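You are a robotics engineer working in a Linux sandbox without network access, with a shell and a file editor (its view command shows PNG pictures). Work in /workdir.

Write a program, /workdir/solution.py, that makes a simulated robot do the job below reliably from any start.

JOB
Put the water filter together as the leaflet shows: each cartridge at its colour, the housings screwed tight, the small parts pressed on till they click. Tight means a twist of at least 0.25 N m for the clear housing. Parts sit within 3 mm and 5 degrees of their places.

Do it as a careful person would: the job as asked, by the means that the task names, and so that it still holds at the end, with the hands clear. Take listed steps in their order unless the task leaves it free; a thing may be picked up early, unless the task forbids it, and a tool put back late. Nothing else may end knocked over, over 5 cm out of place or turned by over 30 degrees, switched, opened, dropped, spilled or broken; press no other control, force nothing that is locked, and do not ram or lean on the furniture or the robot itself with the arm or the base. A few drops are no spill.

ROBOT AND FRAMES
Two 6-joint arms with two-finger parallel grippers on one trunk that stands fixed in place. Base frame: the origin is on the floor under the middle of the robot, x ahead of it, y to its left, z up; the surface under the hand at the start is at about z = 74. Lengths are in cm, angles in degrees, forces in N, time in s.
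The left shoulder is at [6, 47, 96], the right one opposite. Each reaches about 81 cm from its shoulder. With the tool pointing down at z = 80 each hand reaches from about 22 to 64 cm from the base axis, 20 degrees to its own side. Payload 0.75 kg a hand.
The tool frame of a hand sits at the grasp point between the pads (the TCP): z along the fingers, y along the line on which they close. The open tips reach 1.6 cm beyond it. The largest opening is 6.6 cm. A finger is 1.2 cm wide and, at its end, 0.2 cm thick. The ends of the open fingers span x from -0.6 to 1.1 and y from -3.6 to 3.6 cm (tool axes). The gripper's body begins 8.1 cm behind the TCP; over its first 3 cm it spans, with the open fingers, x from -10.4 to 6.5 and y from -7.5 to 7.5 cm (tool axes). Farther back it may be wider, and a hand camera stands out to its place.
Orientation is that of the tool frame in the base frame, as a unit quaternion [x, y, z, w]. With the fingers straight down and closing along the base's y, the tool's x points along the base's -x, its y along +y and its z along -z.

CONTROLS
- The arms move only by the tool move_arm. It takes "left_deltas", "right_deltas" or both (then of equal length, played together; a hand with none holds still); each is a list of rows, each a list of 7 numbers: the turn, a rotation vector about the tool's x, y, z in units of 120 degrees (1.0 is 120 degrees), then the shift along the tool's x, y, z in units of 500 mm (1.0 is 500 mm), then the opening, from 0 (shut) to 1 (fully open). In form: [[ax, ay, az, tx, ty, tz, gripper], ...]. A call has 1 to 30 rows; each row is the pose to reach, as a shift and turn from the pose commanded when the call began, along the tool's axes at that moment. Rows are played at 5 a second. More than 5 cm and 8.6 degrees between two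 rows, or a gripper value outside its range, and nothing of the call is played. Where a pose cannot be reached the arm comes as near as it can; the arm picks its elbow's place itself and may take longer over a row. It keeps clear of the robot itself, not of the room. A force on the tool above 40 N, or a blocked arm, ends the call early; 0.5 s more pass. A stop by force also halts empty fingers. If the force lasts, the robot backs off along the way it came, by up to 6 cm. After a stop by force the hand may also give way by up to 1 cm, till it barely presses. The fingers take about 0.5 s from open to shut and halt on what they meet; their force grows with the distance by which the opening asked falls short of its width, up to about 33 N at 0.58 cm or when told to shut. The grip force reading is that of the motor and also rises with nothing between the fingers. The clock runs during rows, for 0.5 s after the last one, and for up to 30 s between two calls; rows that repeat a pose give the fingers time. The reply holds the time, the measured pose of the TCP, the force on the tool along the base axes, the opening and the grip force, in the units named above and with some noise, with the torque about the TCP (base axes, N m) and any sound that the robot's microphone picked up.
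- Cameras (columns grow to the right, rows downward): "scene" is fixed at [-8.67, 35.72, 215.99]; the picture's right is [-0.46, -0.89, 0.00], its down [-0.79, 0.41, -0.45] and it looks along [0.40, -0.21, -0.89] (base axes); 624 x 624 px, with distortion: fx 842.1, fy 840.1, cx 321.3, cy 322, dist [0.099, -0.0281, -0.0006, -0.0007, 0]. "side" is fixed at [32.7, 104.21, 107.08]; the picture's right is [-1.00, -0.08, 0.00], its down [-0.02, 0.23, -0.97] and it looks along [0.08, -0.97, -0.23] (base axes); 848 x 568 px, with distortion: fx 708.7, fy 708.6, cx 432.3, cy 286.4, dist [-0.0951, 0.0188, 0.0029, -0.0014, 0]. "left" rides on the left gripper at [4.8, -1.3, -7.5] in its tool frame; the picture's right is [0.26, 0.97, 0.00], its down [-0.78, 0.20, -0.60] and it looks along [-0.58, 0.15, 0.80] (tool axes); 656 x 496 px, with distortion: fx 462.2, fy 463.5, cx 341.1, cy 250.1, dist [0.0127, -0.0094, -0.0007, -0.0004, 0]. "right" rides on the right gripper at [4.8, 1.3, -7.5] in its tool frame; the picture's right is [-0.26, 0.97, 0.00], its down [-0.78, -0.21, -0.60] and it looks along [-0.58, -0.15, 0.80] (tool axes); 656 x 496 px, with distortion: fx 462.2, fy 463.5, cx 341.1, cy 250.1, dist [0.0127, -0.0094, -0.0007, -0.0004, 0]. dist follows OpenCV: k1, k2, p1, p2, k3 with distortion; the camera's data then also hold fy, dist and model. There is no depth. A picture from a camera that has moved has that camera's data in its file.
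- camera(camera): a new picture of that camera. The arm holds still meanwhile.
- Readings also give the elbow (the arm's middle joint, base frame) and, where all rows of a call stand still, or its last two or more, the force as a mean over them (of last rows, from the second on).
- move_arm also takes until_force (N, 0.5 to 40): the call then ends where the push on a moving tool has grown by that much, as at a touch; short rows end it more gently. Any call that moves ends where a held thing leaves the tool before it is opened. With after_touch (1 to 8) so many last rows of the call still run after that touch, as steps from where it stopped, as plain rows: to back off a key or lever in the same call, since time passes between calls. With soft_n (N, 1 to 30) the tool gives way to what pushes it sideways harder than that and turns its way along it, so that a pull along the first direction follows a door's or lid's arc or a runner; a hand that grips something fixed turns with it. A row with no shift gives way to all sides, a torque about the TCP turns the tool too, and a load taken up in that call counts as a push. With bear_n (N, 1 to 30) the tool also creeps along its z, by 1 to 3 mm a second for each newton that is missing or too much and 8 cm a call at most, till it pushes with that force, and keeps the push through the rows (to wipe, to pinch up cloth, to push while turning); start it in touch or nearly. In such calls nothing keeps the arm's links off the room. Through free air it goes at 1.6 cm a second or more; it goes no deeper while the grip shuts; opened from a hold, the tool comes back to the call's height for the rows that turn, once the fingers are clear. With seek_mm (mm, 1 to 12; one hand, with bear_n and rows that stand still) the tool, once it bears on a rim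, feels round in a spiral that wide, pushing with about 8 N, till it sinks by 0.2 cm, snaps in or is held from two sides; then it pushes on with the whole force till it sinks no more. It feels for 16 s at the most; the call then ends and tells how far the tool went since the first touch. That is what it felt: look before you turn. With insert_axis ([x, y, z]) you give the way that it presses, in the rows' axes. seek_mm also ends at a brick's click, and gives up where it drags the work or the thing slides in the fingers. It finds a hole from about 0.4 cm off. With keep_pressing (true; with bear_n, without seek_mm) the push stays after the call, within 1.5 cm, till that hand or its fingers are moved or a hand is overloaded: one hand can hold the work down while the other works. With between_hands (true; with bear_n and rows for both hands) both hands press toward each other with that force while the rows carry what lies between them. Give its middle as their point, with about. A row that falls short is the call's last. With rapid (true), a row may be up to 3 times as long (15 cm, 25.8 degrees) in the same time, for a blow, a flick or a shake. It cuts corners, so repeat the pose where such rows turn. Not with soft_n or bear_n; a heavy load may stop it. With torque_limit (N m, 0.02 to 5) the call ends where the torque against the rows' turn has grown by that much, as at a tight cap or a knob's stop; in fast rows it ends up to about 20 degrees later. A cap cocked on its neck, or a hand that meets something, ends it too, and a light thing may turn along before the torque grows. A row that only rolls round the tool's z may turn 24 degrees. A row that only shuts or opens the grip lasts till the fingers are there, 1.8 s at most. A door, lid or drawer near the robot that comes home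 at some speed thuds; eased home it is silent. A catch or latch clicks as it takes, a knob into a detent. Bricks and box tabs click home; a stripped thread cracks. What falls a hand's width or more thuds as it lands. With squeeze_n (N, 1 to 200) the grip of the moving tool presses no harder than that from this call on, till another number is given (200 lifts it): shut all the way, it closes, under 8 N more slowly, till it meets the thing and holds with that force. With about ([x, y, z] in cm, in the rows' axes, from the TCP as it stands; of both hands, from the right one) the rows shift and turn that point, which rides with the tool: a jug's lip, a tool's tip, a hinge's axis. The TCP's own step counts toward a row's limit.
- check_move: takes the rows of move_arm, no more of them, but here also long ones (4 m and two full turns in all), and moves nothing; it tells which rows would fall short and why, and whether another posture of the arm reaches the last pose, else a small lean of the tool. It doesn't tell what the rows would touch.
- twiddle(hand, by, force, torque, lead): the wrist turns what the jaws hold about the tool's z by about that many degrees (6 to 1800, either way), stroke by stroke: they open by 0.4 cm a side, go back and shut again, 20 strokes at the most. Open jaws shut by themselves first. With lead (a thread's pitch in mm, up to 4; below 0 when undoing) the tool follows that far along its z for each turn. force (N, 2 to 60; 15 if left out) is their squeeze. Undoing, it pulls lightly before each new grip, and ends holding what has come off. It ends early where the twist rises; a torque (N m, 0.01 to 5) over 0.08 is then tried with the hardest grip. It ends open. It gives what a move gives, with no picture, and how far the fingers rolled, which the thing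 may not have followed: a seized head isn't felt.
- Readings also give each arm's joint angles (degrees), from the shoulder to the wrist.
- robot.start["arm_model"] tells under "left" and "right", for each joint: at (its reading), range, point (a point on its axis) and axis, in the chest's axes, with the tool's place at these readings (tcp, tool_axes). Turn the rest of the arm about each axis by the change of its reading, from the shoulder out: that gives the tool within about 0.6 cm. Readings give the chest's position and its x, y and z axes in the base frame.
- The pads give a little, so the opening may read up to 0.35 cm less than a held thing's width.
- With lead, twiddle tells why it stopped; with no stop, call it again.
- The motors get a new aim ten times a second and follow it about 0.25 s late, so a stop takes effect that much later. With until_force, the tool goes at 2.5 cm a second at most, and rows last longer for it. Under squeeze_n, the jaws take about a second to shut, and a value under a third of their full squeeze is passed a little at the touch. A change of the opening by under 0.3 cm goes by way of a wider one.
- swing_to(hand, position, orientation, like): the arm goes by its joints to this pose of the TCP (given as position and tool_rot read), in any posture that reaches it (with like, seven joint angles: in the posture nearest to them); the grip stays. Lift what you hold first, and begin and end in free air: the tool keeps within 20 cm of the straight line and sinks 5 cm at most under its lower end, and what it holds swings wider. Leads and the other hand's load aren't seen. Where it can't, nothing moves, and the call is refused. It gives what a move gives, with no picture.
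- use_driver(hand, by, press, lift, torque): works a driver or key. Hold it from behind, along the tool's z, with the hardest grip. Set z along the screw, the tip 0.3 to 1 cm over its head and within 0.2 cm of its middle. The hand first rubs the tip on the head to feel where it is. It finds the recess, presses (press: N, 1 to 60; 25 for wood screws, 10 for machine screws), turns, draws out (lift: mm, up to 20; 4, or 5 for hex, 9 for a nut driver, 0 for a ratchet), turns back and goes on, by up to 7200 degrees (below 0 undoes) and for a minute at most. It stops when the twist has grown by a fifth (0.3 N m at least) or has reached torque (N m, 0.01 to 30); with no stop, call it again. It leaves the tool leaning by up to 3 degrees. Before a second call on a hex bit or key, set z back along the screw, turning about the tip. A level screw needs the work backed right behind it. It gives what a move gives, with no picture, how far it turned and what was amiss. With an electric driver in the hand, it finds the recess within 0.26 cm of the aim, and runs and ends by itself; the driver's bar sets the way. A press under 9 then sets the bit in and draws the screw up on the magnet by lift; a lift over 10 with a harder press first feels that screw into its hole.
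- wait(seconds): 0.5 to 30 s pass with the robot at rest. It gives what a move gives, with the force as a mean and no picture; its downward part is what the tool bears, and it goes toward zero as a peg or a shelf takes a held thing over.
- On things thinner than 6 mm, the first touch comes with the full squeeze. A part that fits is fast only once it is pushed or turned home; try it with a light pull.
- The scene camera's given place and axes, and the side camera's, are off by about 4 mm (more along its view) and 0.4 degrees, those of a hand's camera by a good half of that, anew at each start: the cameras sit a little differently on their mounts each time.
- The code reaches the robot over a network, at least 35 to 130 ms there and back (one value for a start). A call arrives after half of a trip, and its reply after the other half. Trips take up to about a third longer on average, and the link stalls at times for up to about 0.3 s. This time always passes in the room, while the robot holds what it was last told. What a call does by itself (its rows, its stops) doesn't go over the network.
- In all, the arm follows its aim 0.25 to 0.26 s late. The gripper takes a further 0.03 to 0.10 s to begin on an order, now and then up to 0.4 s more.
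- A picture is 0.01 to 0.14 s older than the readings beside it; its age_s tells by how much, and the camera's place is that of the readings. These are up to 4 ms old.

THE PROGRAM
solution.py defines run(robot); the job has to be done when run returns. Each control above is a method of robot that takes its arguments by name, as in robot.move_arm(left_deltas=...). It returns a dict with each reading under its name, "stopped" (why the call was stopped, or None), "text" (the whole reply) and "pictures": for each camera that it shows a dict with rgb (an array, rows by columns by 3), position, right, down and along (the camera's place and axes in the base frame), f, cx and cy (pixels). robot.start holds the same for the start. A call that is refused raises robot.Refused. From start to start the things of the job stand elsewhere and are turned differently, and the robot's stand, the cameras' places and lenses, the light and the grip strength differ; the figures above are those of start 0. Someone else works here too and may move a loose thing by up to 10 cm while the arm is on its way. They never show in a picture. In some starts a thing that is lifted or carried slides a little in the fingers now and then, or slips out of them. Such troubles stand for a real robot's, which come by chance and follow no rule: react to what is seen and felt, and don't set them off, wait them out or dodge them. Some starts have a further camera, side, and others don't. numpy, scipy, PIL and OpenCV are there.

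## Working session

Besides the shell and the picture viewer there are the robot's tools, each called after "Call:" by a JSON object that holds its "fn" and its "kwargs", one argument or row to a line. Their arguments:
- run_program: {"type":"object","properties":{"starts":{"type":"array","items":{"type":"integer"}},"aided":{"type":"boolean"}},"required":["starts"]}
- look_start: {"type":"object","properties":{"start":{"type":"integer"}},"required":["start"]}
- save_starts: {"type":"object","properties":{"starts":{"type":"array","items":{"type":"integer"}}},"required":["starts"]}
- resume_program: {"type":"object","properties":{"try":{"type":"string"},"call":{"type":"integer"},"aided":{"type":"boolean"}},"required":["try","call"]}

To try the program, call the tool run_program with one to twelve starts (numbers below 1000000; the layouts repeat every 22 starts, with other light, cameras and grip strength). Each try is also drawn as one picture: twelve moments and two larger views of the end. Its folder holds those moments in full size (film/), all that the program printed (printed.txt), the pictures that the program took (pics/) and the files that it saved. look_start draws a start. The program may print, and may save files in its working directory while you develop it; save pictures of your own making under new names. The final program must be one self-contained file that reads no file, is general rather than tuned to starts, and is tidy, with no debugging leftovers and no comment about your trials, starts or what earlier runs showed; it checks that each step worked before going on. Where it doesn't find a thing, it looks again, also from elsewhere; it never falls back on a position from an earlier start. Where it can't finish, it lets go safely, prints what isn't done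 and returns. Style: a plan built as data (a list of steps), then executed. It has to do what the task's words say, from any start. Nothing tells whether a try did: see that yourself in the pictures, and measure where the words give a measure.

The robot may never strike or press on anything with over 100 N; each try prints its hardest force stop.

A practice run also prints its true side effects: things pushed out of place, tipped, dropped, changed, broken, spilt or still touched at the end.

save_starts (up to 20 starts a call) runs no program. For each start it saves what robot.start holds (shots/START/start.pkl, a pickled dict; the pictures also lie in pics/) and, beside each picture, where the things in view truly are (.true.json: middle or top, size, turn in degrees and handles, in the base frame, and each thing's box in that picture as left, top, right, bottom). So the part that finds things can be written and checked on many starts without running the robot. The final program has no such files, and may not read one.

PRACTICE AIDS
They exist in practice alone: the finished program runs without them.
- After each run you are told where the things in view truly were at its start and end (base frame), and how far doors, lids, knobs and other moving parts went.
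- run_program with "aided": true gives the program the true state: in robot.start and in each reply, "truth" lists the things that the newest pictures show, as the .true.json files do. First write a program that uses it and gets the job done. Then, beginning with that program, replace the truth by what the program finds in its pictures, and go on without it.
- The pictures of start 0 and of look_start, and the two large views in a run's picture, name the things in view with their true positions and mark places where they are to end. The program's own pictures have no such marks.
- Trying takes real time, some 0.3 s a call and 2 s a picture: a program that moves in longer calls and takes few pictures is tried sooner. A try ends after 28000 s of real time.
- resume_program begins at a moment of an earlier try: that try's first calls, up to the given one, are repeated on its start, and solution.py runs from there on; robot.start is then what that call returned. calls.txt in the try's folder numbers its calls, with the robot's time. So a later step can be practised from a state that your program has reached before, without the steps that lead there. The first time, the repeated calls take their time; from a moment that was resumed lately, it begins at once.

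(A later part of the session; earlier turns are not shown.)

```bash
cd /workdir; cat runs/019_start4/log.txt | cut -c1-220 | head -70; echo; cat runs/020_start4/log.txt | cut -c1-220 | head -50; cat dev/lay.py
```

```text
2 [0.1  0.12 1.92] [ 0.06  0.03 57.3 ] [ 1.12 -0.45  0.8 ]
1.5 [0.23 0.05 1.75] [-0.34  0.06 57.3 ] [ 2.19  0.08 -0.1 ]
1.2 [0.27 0.09 1.39] [-0.27 -0.01 57.3 ] [-0.   -0.22  4.6 ]
0.9 [0.35 0.1  1.38] [-0.48 -0.05 57.3 ] [0.72 0.8  7.2 ]
0.6 [0.69 0.1  1.4 ] [-1.34 -0.17 57.28] [-0.13  0.27 11.8 ]
0.3 [0.87 0.1  1.41] [-1.85 -0.26 57.27] [-0.04  0.31 12.1 ]
   truth clear housing [46.6, -18.9, 78.8] -73.0 0 [74.0, 83.7]
   truth clear housing [59.7, 20.6, 83.9] -67.0 5 [78.7, 89.1]
   truth clear housing [66.9, -18.9, 78.8] 70.0 0 [74.0, 83.7]
0 -15 True -15.2 [0.05 0.   1.23] [ 0.13 -0.23 57.3 ] [-0.45 -0.45  4.7 ] [ 0.12 -0.24  0.06] 5.44
0 -30 True -30.3 [0.04 0.06 1.21] [-0.01 -0.57 57.3 ] [-2.24 -0.89  6.5 ] [ 0.12 -0.11  0.08] 5.44
0 -45 True -45.6 [0.01 0.03 1.18] [ 0.08 -0.71 57.3 ] [-5.1  -0.74  8.3 ] [ 0.02 -0.29  0.09] 5.44
   truth clear housing [46.6, -18.9, 78.8] -73.0 0 [74.0, 83.7]
   truth clear housing [59.3, 20.8, 83.7] -108.0 0 [78.9, 88.6]
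   truth clear housing [66.9, -18.9, 78.8] 70.0 0 [74.0, 83.7]
== checkpoint 188 t=205.3 real=107 
back [0.1  0.11 0.27] [0.21 0.21 0.12] [-0.06 -0.04  0.  ]
1 30 True 30.1 [-0.12 -0.19  0.89] [ 0.45  1.14 57.29] [ 5.55 -0.15  4.7 ] [0.55 0.14 0.1 ] 5.48
1 15 True 15.5 [-0.15 -0.13  0.87] [ 0.52  0.78 57.29] [5.24 0.92 3.9 ] [0.27 0.05 0.02] 5.48
1 0 True 0.2 [-0.14 -0.02  0.82] [ 0.24  0.16 57.3 ] [3.49 0.62 6.6 ] [0.31 0.13 0.01] 5.47
1 -15 True -14.8 [-0.11  0.02  0.81] [ 0.08  0.05 57.3 ] [-4.38 -0.61  6.4 ] [ 0.07 -0.06  0.03] 5.47
1 -30 True -30.0 [-0.13  0.08  0.8 ] [ 0.24 -0.17 57.3 ] [-7.16 -0.43  8.5 ] [0.1  0.   0.07] 5.47
1 -45 True -45.1 [-0.18  0.22  0.78] [ 0.69 -0.9  57.29] [-8.64 -2.17 10.5 ] [-0.03 -0.1   0.07] 5.46
   truth clear housing [46.6, -18.9, 78.8] -73.0 0 [74.0, 83.7]
   truth clear housing [59.4, 20.8, 83.6] 164.0 0 [78.8, 88.5]
   truth clear housing [66.9, -18.9, 78.8] 70.0 0 [74.0, 83.7]
== checkpoint 199 t=220.4 real=131 
back [0.02 0.23 0.18] [ 0.34 -0.15  0.17] [-0.04  0.04 -0.04]
2 30 True 29.7 [-0.03 -0.1   0.59] [ 0.3   0.71 57.29] [ 8.81 -0.21  3.5 ] [0.75 0.15 0.04] 5.48
2 15 True 14.9 [-0.   -0.08  0.56] [ 0.2   0.48 57.3 ] [ 4.6  -0.95  4.4 ] [0.62 0.07 0.07] 5.48
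2 0 True 0.1 [-0.   -0.03  0.58] [ 0.05  0.32 57.3 ] [3.45 0.48 6.1 ] [ 0.27 -0.06  0.06] 5.48
2 -15 True -15.3 [-0.02  0.05  0.55] [ 0.07 -0.23 57.3 ] [-1.7   0.05  6.6 ] [ 0.36 -0.29  0.05] 5.45
2 -30 True -30.0 [-0.01  0.07  0.5 ] [-0.08 -0.3  57.3 ] [0.   0.67 7.5 ] [ 0.08 -0.02  0.05] 5.45
2 -45 True -44.1 [-0.02  0.12  0.51] [-0.01 -0.57 57.3 ] [-2.06 -1.25  8.6 ] [-0.05  0.17  0.05] 5.45
   truth clear housing [46.6, -18.9, 78.8] -73.0 0 [74.0, 83.7]
   truth clear housing [59.4, 20.7, 83.6] 75.0 0 [78.7, 88.4]
   truth clear housing [66.9, -18.9, 78.8] 70.0 0 [74.0, 83.7]
== checkpoint 210 t=235.7 real=157 
back [-0.05  0.17  0.07] [ 0.38 -0.21  0.17] [-0.09 -0.04 -0.01]
3 30 True 30.0 [ 0.03 -0.07  0.41] [ 0.2   0.57 57.3 ] [7.96 0.15 4.3 ] [0.79 0.2  0.05] 5.47
3 15 True 14.8 [ 0.06 -0.08  0.4 ] [ 0.06  0.46 57.3 ] [7.52 0.83 3.6 ] [0.61 0.03 0.05] 5.47
3 0 True -0.1 [ 0.02 -0.05  0.41] [-0.05  0.29 57.3 ] [ 4.83 -0.51 -0.6 ] [ 0.16 -0.35  0.05] 5.47
3 -15 True -14.6 [ 0.08 -0.    0.38] [-0.13  0.2  57.3 ] [-3.   -0.93  7.  ] [ 0.04 -0.01  0.07] 5.47
3 -30 True -29.3 [0.03 0.04 0.36] [ 0.18 -0.19 57.3 ] [-4.03 -1.55  8.1 ] [-0.06  0.09  0.05] 5.47
3 -45 True -44.9 [0.05 0.13 0.31] [ 0.03 -0.64 57.3 ] [-4.16 -0.17  7.9 ] [-0.19 -0.01  0.06] 5.48
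   truth clear housing [46.6, -18.9, 78.8] -73.0 0 [74.0, 83.7]
   truth clear housing [59.4, 20.7, 83.5] -16.0 0 [78.6, 88.3]
   truth clear housing [66.9, -18.9, 78.8] 70.0 0 [74.0, 83.7]
== checkpoint 221 t=250.6 real=179 
back [-0.03  0.25  0.13] [ 0.3  -0.09  0.03] [-0.07  0.02  0.02]
4 30 True 29.7 [ 0.02 -0.09  0.12] [ 0.31  0.41 57.3 ] [9.03 0.24 2.4 ] [0.81 0.12 0.07] 5.45
4 15 True 14.9 [ 0.01 -0.05  0.1 ] [ 0.35  0.29 57.3 ] [ 6.62 -0.06  3.7 ] [ 0.51 -0.08  0.04] 5.45
4 0 True -0.0 [ 0.02 -0.    0.07] [ 0.03  0.1  57.3 ] [1.97 0.08 2.4 ] [ 0.28 -0.27  0.03] 5.45
4 -15 True -14.7 [0.07 0.02 0.07] [-0.16  0.11 57.3 ] [-3.13 -0.66  8.8 ] [ 0.1  -0.11  0.1 ] 5.45
4 -30 True -29.1 [0.02 0.08 0.07] [-0.01 -0.13 57.3 ] [-2.42 -0.75  6.8 ] [-0.1   0.1   0.04] 5.47
4 -45 True -45.3 [0.06 0.21 0.02] [-0.16 -0.76 57.29] [-5.1  -0.52  8.1 ] [ 0.15 -0.11  0.1 ] 5.45
   truth clear housing [46.6, -18.9, 78.8] -73.0 0 [74.0, 83.7]
   truth clear housing [59.5, 20.7, 83.4] -106.0 0 [78.6, 88.3]
   truth clear housing [66.9, -18.9, 78.8] 70.0 0 [74.0, 83.7]
== checkpoint 232 t=265.2 real=206 
back [0.06 0.29 0.1 ] [ 0.19 -0.08  0.14] [-0.06 -0.04 -0.04]
5 30 True 30.3 [-0.01 -0.22 -0.12] [ 0.17  0.96 57.29] [8.77 0.11 2.9 ] [0.61 0.12 0.07] 5.46
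5 15 True 15.7 [-0.03 -0.13 -0.16] [ 0.1   0.61 57.3 ] [ 4.51 -0.77  4.1 ] [0.29 0.13 0.07] 5.46
5 0 True 0.3 [-0.05 -0.03 -0.16] [ 0.1   0.43 57.3 ] [2.33 0.48 5.7 ] [ 0.29 -0.09  0.06] 5.46
5 -15 True -14.9 [-0.06  0.06 -0.19] [ 0.2  0.1 57.3] [-3.76 -0.53  8.2 ] [ 0.03 -0.21  0.06] 5.46
5 -30 True -29.5 [-0.06  0.19 -0.22] [ 0.4  -0.33 57.3 ] [-6.62  0.29  8.3 ] [-0.12 -0.01  0.06] 5.46
5 -45 True -44.6 [-0.02  0.25 -0.26] [-0.  -0.5 57.3] [-3.85 -0.79  6.5 ] [-0.17 -0.05  0.05] 5.46
   truth clear housing [46.6, -18.9, 78.8] -73.0 0 [74.0, 83.7]
   truth clear housing [59.5, 20.7, 83.3] 164.0 0 [78.5, 88.2]
   truth clear housing [66.9, -18.9, 78.8] 70.0 0 [74.0, 83.7]

grip 45.4 [ 0.05 -0.01  8.3 ] [-2.6  2.3  2.8] [-0.15  0.15  0.  ] 5.49
0 15 True 15.1 [0.03 0.06 8.28] [ 5.6 -4.4  0.2] [0.43 0.14 0.08] 5.49
0 -15 True -14.9 [0.02 0.08 8.27] [-0.3  0.7  0.6] [ 0.24 -0.19  0.07] 5.49
0 -45 True -44.1 [0.05 0.12 8.23] [-0.6  0.1  0.2] [-0.15 -0.11  0.07] 5.49
   truth clear housing [46.6, -18.9, 78.8] -73.0 0 [74.0, 83.7]
   truth clear housing [59.6, 20.6, 83.3] 74.0 0 [78.4, 88.1]
   truth clear housing [66.9, -18.9, 78.8] 70.0 0 [74.0, 83.7]
== checkpoint 251 t=292.4 real=169 
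grip 45.1 [ 0.1  -0.01  8.46] [-2.7  1.8  5.2] [0.15 0.3  0.08] 5.45
1 15 True 15.0 [0.04 0.04 8.42] [ 4.2 -3.   2.3] [0.53 0.09 0.09] 5.45
1 -15 True -15.1 [0.06 0.11 8.43] [-4.6  2.1  2.4] [ 0.11 -0.31  0.05] 5.45
1 -45 True -44.6 [0.09 0.15 8.4 ] [-2.9  1.9  2.6] [-0.09 -0.24  0.05] 5.45
   truth clear housing [46.6, -18.9, 78.8] -73.0 0 [74.0, 83.7]
   truth clear housing [59.7, 20.6, 83.2] -15.0 0 [78.3, 88.0]
   truth clear housing [66.9, -18.9, 78.8] 70.0 0 [74.0, 83.7]
== checkpoint 259 t=304.6 real=186 
grip 45.3 [ 0.1  -0.06  8.36] [-7.6  5.1  1.3] [-0.23  0.07 -0.05] 5.45
2 15 True 14.4 [0.   0.01 8.34] [ 5.9 -4.2  0.3] [ 0.68 -0.11  0.05] 5.45
2 -15 True -14.8 [0.06 0.12 8.33] [-4.7  3.2  1.4] [ 0.17 -0.37  0.02] 5.45
2 -45 True -44.4 [0.09 0.19 8.32] [-2.8  1.1  1.6] [-0.1  -0.17  0.06] 5.45
   truth clear housing [46.6, -18.9, 78.8] -73.0 0 [74.0, 83.7]
   truth clear housing [59.7, 20.6, 83.1] -105.0 0 [78.3, 88.0]
   truth clear housing [66.9, -18.9, 78.8] 70.0 0 [74.0, 83.7]
== checkpoint 267 t=316.8 real=206 
grip 45.1 [ 0.13 -0.12  8.41] [-1.8  0.9  3.8] [0.18 0.31 0.09] 5.42
3 15 True 15.3 [ 0.05 -0.01  8.38] [ 2.  -1.2  2.1] [ 0.4  -0.04  0.05] 5.42
3 -15 True -14.8 [0.04 0.14 8.37] [-4.4  2.1  2.7] [ 0.25 -0.08  0.03] 5.42
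3 -45 True -44.6 [0.09 0.24 8.35] [-2.6  0.5  1.8] [-0.01 -0.2   0.1 ] 5.44
   truth clear housing [46.6, -18.9, 78.8] -73.0 0 [74.0, 83.7]
   truth clear housing [59.8, 20.6, 83.0] 165.0 0 [78.2, 87.9]
   truth clear housing [66.9, -18.9, 78.8] 70.0 0 [74.0, 83.7]
== checkpoint 275 t=329.1 real=229 
grip 45.2 [ 0.12 -0.12  8.55] [-2.3  0.9  3.5] [-0.14  0.19  0.03] 5.46
4 15 True 15.0 [0.04 0.   8.5 ] [ 2.1 -2.2  2.7] [0.41 0.16 0.07] 5.46
4 -15 True -14.7 [0.04 0.15 8.53] [-4.5  2.4  3.1] [ 0.23 -0.17  0.02] 5.46
4 -45 True -44.3 [0.1  0.28 8.48] [-3.1  2.3  0.7] [-0.19 -0.19  0.05] 5.46
   truth clear housing [46.6, -18.9, 78.8] -73.0 0 [74.0, 83.7]
   truth clear housing [59.8, 20.6, 83.0] 75.0 0 [78.1, 87.8]
   truth clear housing [66.9, -18.9, 78.8] 70.0 0 [74.0, 83.7]
== checkpoint 283 t=341.2 real=255 
grip 45.0 [ 0.02 -0.26  8.48] [-5.4  4.4  0.6] [-0.15  0.09 -0.07] 5.43
5 15 True 14.9 [-0.12 -0.04  8.44] [ 2.2 -0.7  2.1] [ 0.43 -0.09  0.06] 5.43
5 -15 True -14.7 [-0.1  0.2  8.4] [-7.2  4.6  5.8] [ 0.19 -0.14  0.02] 5.43
5 -45 True -44.7 [0.02 0.4  8.38] [-4.9  2.3  2.2] [ 0.22 -0.12  0.07] 5.43
   truth clear housing [46.6, -18.9, 78.8] -73.0 0 [74.0, 83.7]
   truth clear housing [59.8, 20.6, 82.9] -14.0 0 [78.0, 87.7]
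   truth clear housing [66.9, -18.9, 78.8] 70.0 0 [74.0, 83.7]
== checkpoint 291 t=353.8 real=283 
grip 45.5 [ 0.05 -0.25  8.41] [-5.4  3.5  3.4] [-0.14  0.18  0.03] 5.41
6 15 True 15.0 [-0.08 -0.04  8.37] [ 5.3 -3.2  0.4] [ 0.48 -0.13  0.04] 5.41
import json,glob,sys,pickle,numpy as np
sys.path.insert(0,'/workdir/dev')
from kin import *
def things(s):
    T={}
    for f in glob.glob(f'/workdir/shots/{s}/pics/*.true.json'):
        for t in json.load(open(f))['things']: T[(t['name'],tuple(t['centre']))]=t
    return [T[k] for k in sorted(T)]
SEAT=dict(sed=(-11.7,2.3),car=(-3.1,2.3),min=(5.4,2.3),inl=(-14.6,-5),dra=(1.3,-5),flo=(14,-4.2),spo=(14,3))
def D(p): return np.hypot(p[0]-6,p[1]-47),np.hypot(p[0]-6,p[1]+47)
if __name__=='__main__':
  for s in range(22):
    T=things(s); b=[t for t in T if 'base' in t['name']][0]
    o=f"{s:2d} y{b['yaw']:4.0f} "
    for k,v in SEAT.items():
        p=np.array(b['centre'])+rz(b['yaw'])@[*v,0]; l,r=D(p); o+=f'{k} {l:.0f}/{r:.0f} '
    o+=' | far: '+' '.join(f"{t['name'].split()[-1][:4]} {min(D(t['centre'])):.0f}" for t in T if min(D(t['centre']))>63 and t is not b)
    print(o)
  for s in (0,1,2): 
    a,b=things(s),things(s+22); print([ (x['centre'],y['centre']) for x,y in zip(a,b)][:3], pickle.load(open(f'/workdir/shots/{s+22}/start.pkl','rb'))['pictures']['scene']['position'],pickle.load(open(f'/workdir/shots/{s}/start.pkl','rb'))['pictures']['scene']['position'])
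```

```bash
cd /workdir; tail -n 32 runs/020_start4/log.txt | cut -c1-200; cat runs/021_start4/log.txt | cut -c1-200; cat runs/014_start4/log.txt; cd dev; python lay.py; ls ../shots ../shots/0 ../shots/0/pics; cat ../runs/020_start4/calls.txt | tail -5
```

```text
6 15 True 15.0 [-0.08 -0.04  8.37] [ 5.3 -3.2  0.4] [ 0.48 -0.13  0.04] 5.41
6 -15 True -14.4 [-0.07  0.2   8.35] [-5.1  3.1  2. ] [ 0.41 -0.49  0.34] 5.41
   [298 t=365.4] stopped in row 3 (left hand): the torque grew by the amount asked; the commanded pose is now the measured one
6 -45 False -20.0 [-0.07  0.24  8.32] [-3.4  1.9  6.8] [-0.06  0.19 -0.25] 5.47
   truth clear housing [46.6, -18.9, 78.8] -73.0 0 [74.0, 83.7]
   truth clear housing [59.9, 20.5, 82.8] -78.0 0 [78.0, 87.7]
   truth clear housing [66.9, -18.9, 78.8] 70.0 0 [74.0, 83.7]
== checkpoint 299 t=365.4 real=307 
1 True -20.0 [-0.11  0.23  8.33] [ 5.1 -2.6 -8. ] [ 0.49 -0.29  0.52] 5.43
2 True -21.1 [-0.18  0.24  8.38] [ 0.6 -0.6 -9.6] [ 0.11 -0.07  0.57] 5.46
   truth filter base [57.0, 8.6, 76.7] -92.0 0 [74.0, 79.4]
   truth clear housing [46.6, -18.9, 78.8] -73.0 0 [74.0, 83.7]
   truth clear housing [59.8, 20.5, 82.8] -78.0 0 [78.0, 87.7]
   truth clear housing [66.9, -18.9, 78.8] 70.0 0 [74.0, 83.7]
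3 True -24.1 [-0.28  0.33  8.4 ] [-3.   0.9 -8.5] [ 0.16 -0.08  0.58] 5.52
4 True -28.4 [-0.42  0.47  8.37] [-7.6  3.3 -4.5] [ 0.04 -0.01  0.35] 5.46
   truth filter base [57.0, 8.6, 76.7] -92.0 0 [74.0, 79.4]
   truth clear housing [46.6, -18.9, 78.8] -73.0 0 [74.0, 83.7]
   truth clear housing [59.8, 20.5, 82.8] -78.0 0 [78.0, 87.7]
   truth clear housing [66.9, -18.9, 78.8] 70.0 0 [74.0, 83.7]
5 True -31.1 [-0.47  0.61  8.38] [-11.5   5.7  -3. ] [ 0.08 -0.02  0.4 ] 5.44
6 True -33.7 [-0.44  0.75  8.39] [-11.1   6.1  -3.7] [0.08 0.03 0.46] 5.39
   truth filter base [57.1, 8.6, 76.7] -92.0 0 [74.0, 79.4]
   truth clear housing [46.6, -18.9, 78.8] -73.0 0 [74.0, 83.7]
   truth clear housing [60.0, 20.5, 82.8] -78.0 0 [78.0, 87.7]
   truth clear housing [66.9, -18.9, 78.8] 70.0 0 [74.0, 83.7]
7 True -36.4 [-0.44  0.86  8.39] [-9.7  5.5 -4.5] [ 0.16 -0.05  0.54] 5.41
8 True -39.2 [-0.4   1.01  8.39] [-9.2  5.5 -4.6] [ 0.21 -0.09  0.58] 5.39
   truth filter base [57.2, 8.6, 76.7] -92.0 0 [74.0, 79.4]
   truth clear housing [46.6, -18.9, 78.8] -73.0 0 [74.0, 83.7]
   truth clear housing [60.1, 20.5, 82.8] -79.0 0 [78.0, 87.7]
   truth clear housing [66.9, -18.9, 78.8] 70.0 0 [74.0, 83.7]
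base [-0.04  0.01  0.02] 387.93958 500
fit1 [-0.34  0.24 -0.01] 19.286911 32
fit2 [-0.44  0.23  0.04] 104.87247 174
open 4.6 [-1.5  0.9  5. ]
1.0 True [-1.    0.55 -0.05] [ 16.6 -10.7   1.9] 4.6
2.0 True [-2.02  1.15 -0.1 ] [ 16.7 -10.6   2.5] 4.61
3.0 True [-2.9   1.61 -0.14] [ 15.1 -10.3   2.5] 4.6
4.0 True [-3.71  2.07 -0.13] [ 17.  -11.5   3.1] 4.65
5.0 True [-4.82  2.69 -0.13] [ 16.  -10.5   2.5] 4.67
6.0 True [-5.65  3.22 -0.14] [ 15.6 -11.6   2.3] 4.64
7.0 True [-6.64  3.82 -0.14] [13.3 -8.8  3.7] 4.54
   [50 t=64.5] stopped in row 2 (left hand): the held thing left the tool; the commanded pose is now the measured one
8.0 False [-8.15  5.   -0.19] [-5.5  2.7  8.1] 0.04
   truth filter base [52.0, 11.4, 76.7] -82.0 0 [74.0, 79.4]
 0 y -86 sed 63/83 car 68/77 min 74/72 inl 55/81 dra 65/69 flo 76/62 spo 80/68  | far: 
 1 y -90 sed 65/78 car 70/72 min 76/67 inl 57/76 dra 68/64 flo 78/57 spo 83/63  | far: cart 64 hous 72 cart 74
 2 y  92 sed 73/68 car 67/74 min 62/80 inl 80/73 dra 70/82 flo 63/91 spo 57/86  | far: cap 66 knob 69
 3 y  88 sed 71/69 car 65/75 min 61/81 inl 78/72 dra 69/83 flo 63/92 spo 56/88  | far: hous 63 spou 69
 4 y -90 sed 59/86 car 64/79 min 69/73 inl 51/84 dra 60/71 flo 70/63 spo 75/68  | far: hous 67 seal 64
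 5 y  91 sed 71/71 car 66/77 min 61/83 inl 79/75 dra 69/85 flo 63/94 spo 56/89  | far: hous 64 cart 70 seal 66
 6 y -97 sed 64/87 car 67/80 min 72/74 inl 56/86 dra 63/72 flo 72/63 spo 77/68  | far: hous 67 cart 66
 7 y -89 sed 75/69 car 81/64 min 87/60 inl 67/65 dra 80/56 flo 91/51 spo 95/58  | far: hous 69 cart 64 seal 65
 8 y -87 sed 61/87 car 66/81 min 71/76 inl 54/85 dra 63/73 flo 73/65 spo 77/71  | far: hous 66
 9 y -90 sed 77/77 car 83/72 min 89/68 inl 70/73 dra 81/63 flo 91/58 spo 96/65  | far: cart 69 seal 68
10 y -94 sed 60/87 car 64/81 min 68/74 inl 52/86 dra 60/73 flo 69/63 spo 74/68  | far: hous 67 seal 66
11 y -94 sed 66/97 car 68/91 min 72/84 inl 58/96 dra 63/83 flo 71/73 spo 77/79  | far: hous 64 hous 66 cart 64
12 y -93 sed 65/87 car 69/81 min 73/75 inl 57/85 dra 65/72 flo 74/64 spo 79/70  | far: hous 70 cart 76
13 y -94 sed 65/81 car 69/74 min 74/68 inl 57/79 dra 66/66 flo 75/58 spo 80/64  | far: cart 63 seal 64
14 y -91 sed 75/74 car 80/69 min 86/64 inl 67/71 dra 78/60 flo 89/55 spo 93/62  | far: hous 69 cart 64
15 y -92 sed 64/79 car 69/72 min 75/67 inl 57/76 dra 67/64 flo 77/56 spo 82/62  | far: hous 67 cart 70 seal 67
16 y -97 sed 73/75 car 77/69 min 83/63 inl 65/73 dra 75/60 flo 84/53 spo 89/59  | far: cart 67 cart 74
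17 y -94 sed 62/87 car 65/80 min 70/74 inl 54/86 dra 62/72 flo 70/63 spo 76/69  | far: hous 67
18 y -89 sed 71/69 car 78/64 min 84/60 inl 64/66 dra 77/55 flo 88/50 spo 92/57  | far: hous 66 cart 64 seal 69
19 y -90 sed 61/88 car 65/82 min 70/76 inl 53/86 dra 61/74 flo 70/65 spo 76/71  | far: hous 63 seal 68
20 y -94 sed 74/73 car 79/67 min 85/63 inl 66/70 dra 77/59 flo 87/53 spo 92/59  | far: hous 72 cart 71 seal 66
21 y -90 sed 60/86 car 64/80 min 69/74 inl 52/84 dra 61/72 flo 70/63 spo 75/69  | far: hous 66 cart 70
[([27.4, -8.5, 75.1], [27.4, -8.5, 75.1]), ([28.8, 4.6, 75.1], [28.8, 4.6, 75.1]), ([45.7, 46.0, 75.1], [45.7, 46.0, 75.1])] [ 44.5   13.47 226.76] [ -8.67  35.72 215.99]
[([31.1, 3.6, 75.1], [31.1, 3.6, 75.1]), ([44.6, -10.5, 75.1], [44.6, -10.5, 75.1]), ([49.6, 21.7, 75.1], [49.6, 21.7, 75.1])] [  5.25   7.82 219.4 ] [ 21.32  12.22 186.89]
[([43.7, -16.2, 75.1], [43.7, -16.2, 75.1]), ([44.8, 12.8, 75.2], [44.8, 12.8, 75.2]), ([71.7, 38.2, 75.1], [71.7, 38.2, 75.1])] [ 29.87   4.37 179.98] [ 28.37   7.5  179.79]
../shots:
0
1
10
11
12
13
14
15
16
17
18
19
2
20
21
22
23
24
25
26
27
28
29
3
30
31
32
33
34
35
36
37
38
39
4
5
6
7
8
9

../shots/0:
pics
start.pkl

../shots/0/pics:
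000_left.json
000_left.png
000_left.true.json
000_right.json
000_right.png
000_right.true.json
000_scene.json
000_scene.png
000_scene.true.json
000_side.json
000_side.png
000_side.true.json
307 371.4 s move_arm
308 371.4 s camera
309 372.4 s move_arm
310 373.3 s move_arm
311 373.4 s camera
```

```bash
cd /workdir; python - <<'E'
import cv2,numpy as np,glob
ims=[]
for s in range(22):
    f=glob.glob(f'shots/{s}/pics/*scene.png')[0]; im=cv2.imread(f)[60:560]; im=cv2.convertScaleAbs(im,alpha=1.4); im=cv2.resize(im,(468,375),interpolation=cv2.INTER_AREA); cv2.putText(im,str(s),(5,25),0,.9,(0,255,255),2); ims.append(im)
ims+= [ims[0]*0]*2
cv2.imwrite('pics/l1.png',np.vstack([np.hstack(ims[i:i+4]) for i in range(0,12,4)]))
cv2.imwrite('pics/l2.png',np.vstack([np.hstack(ims[i:i+4]) for i in range(12,24,4)]))
E
```

```text
(no output)
```

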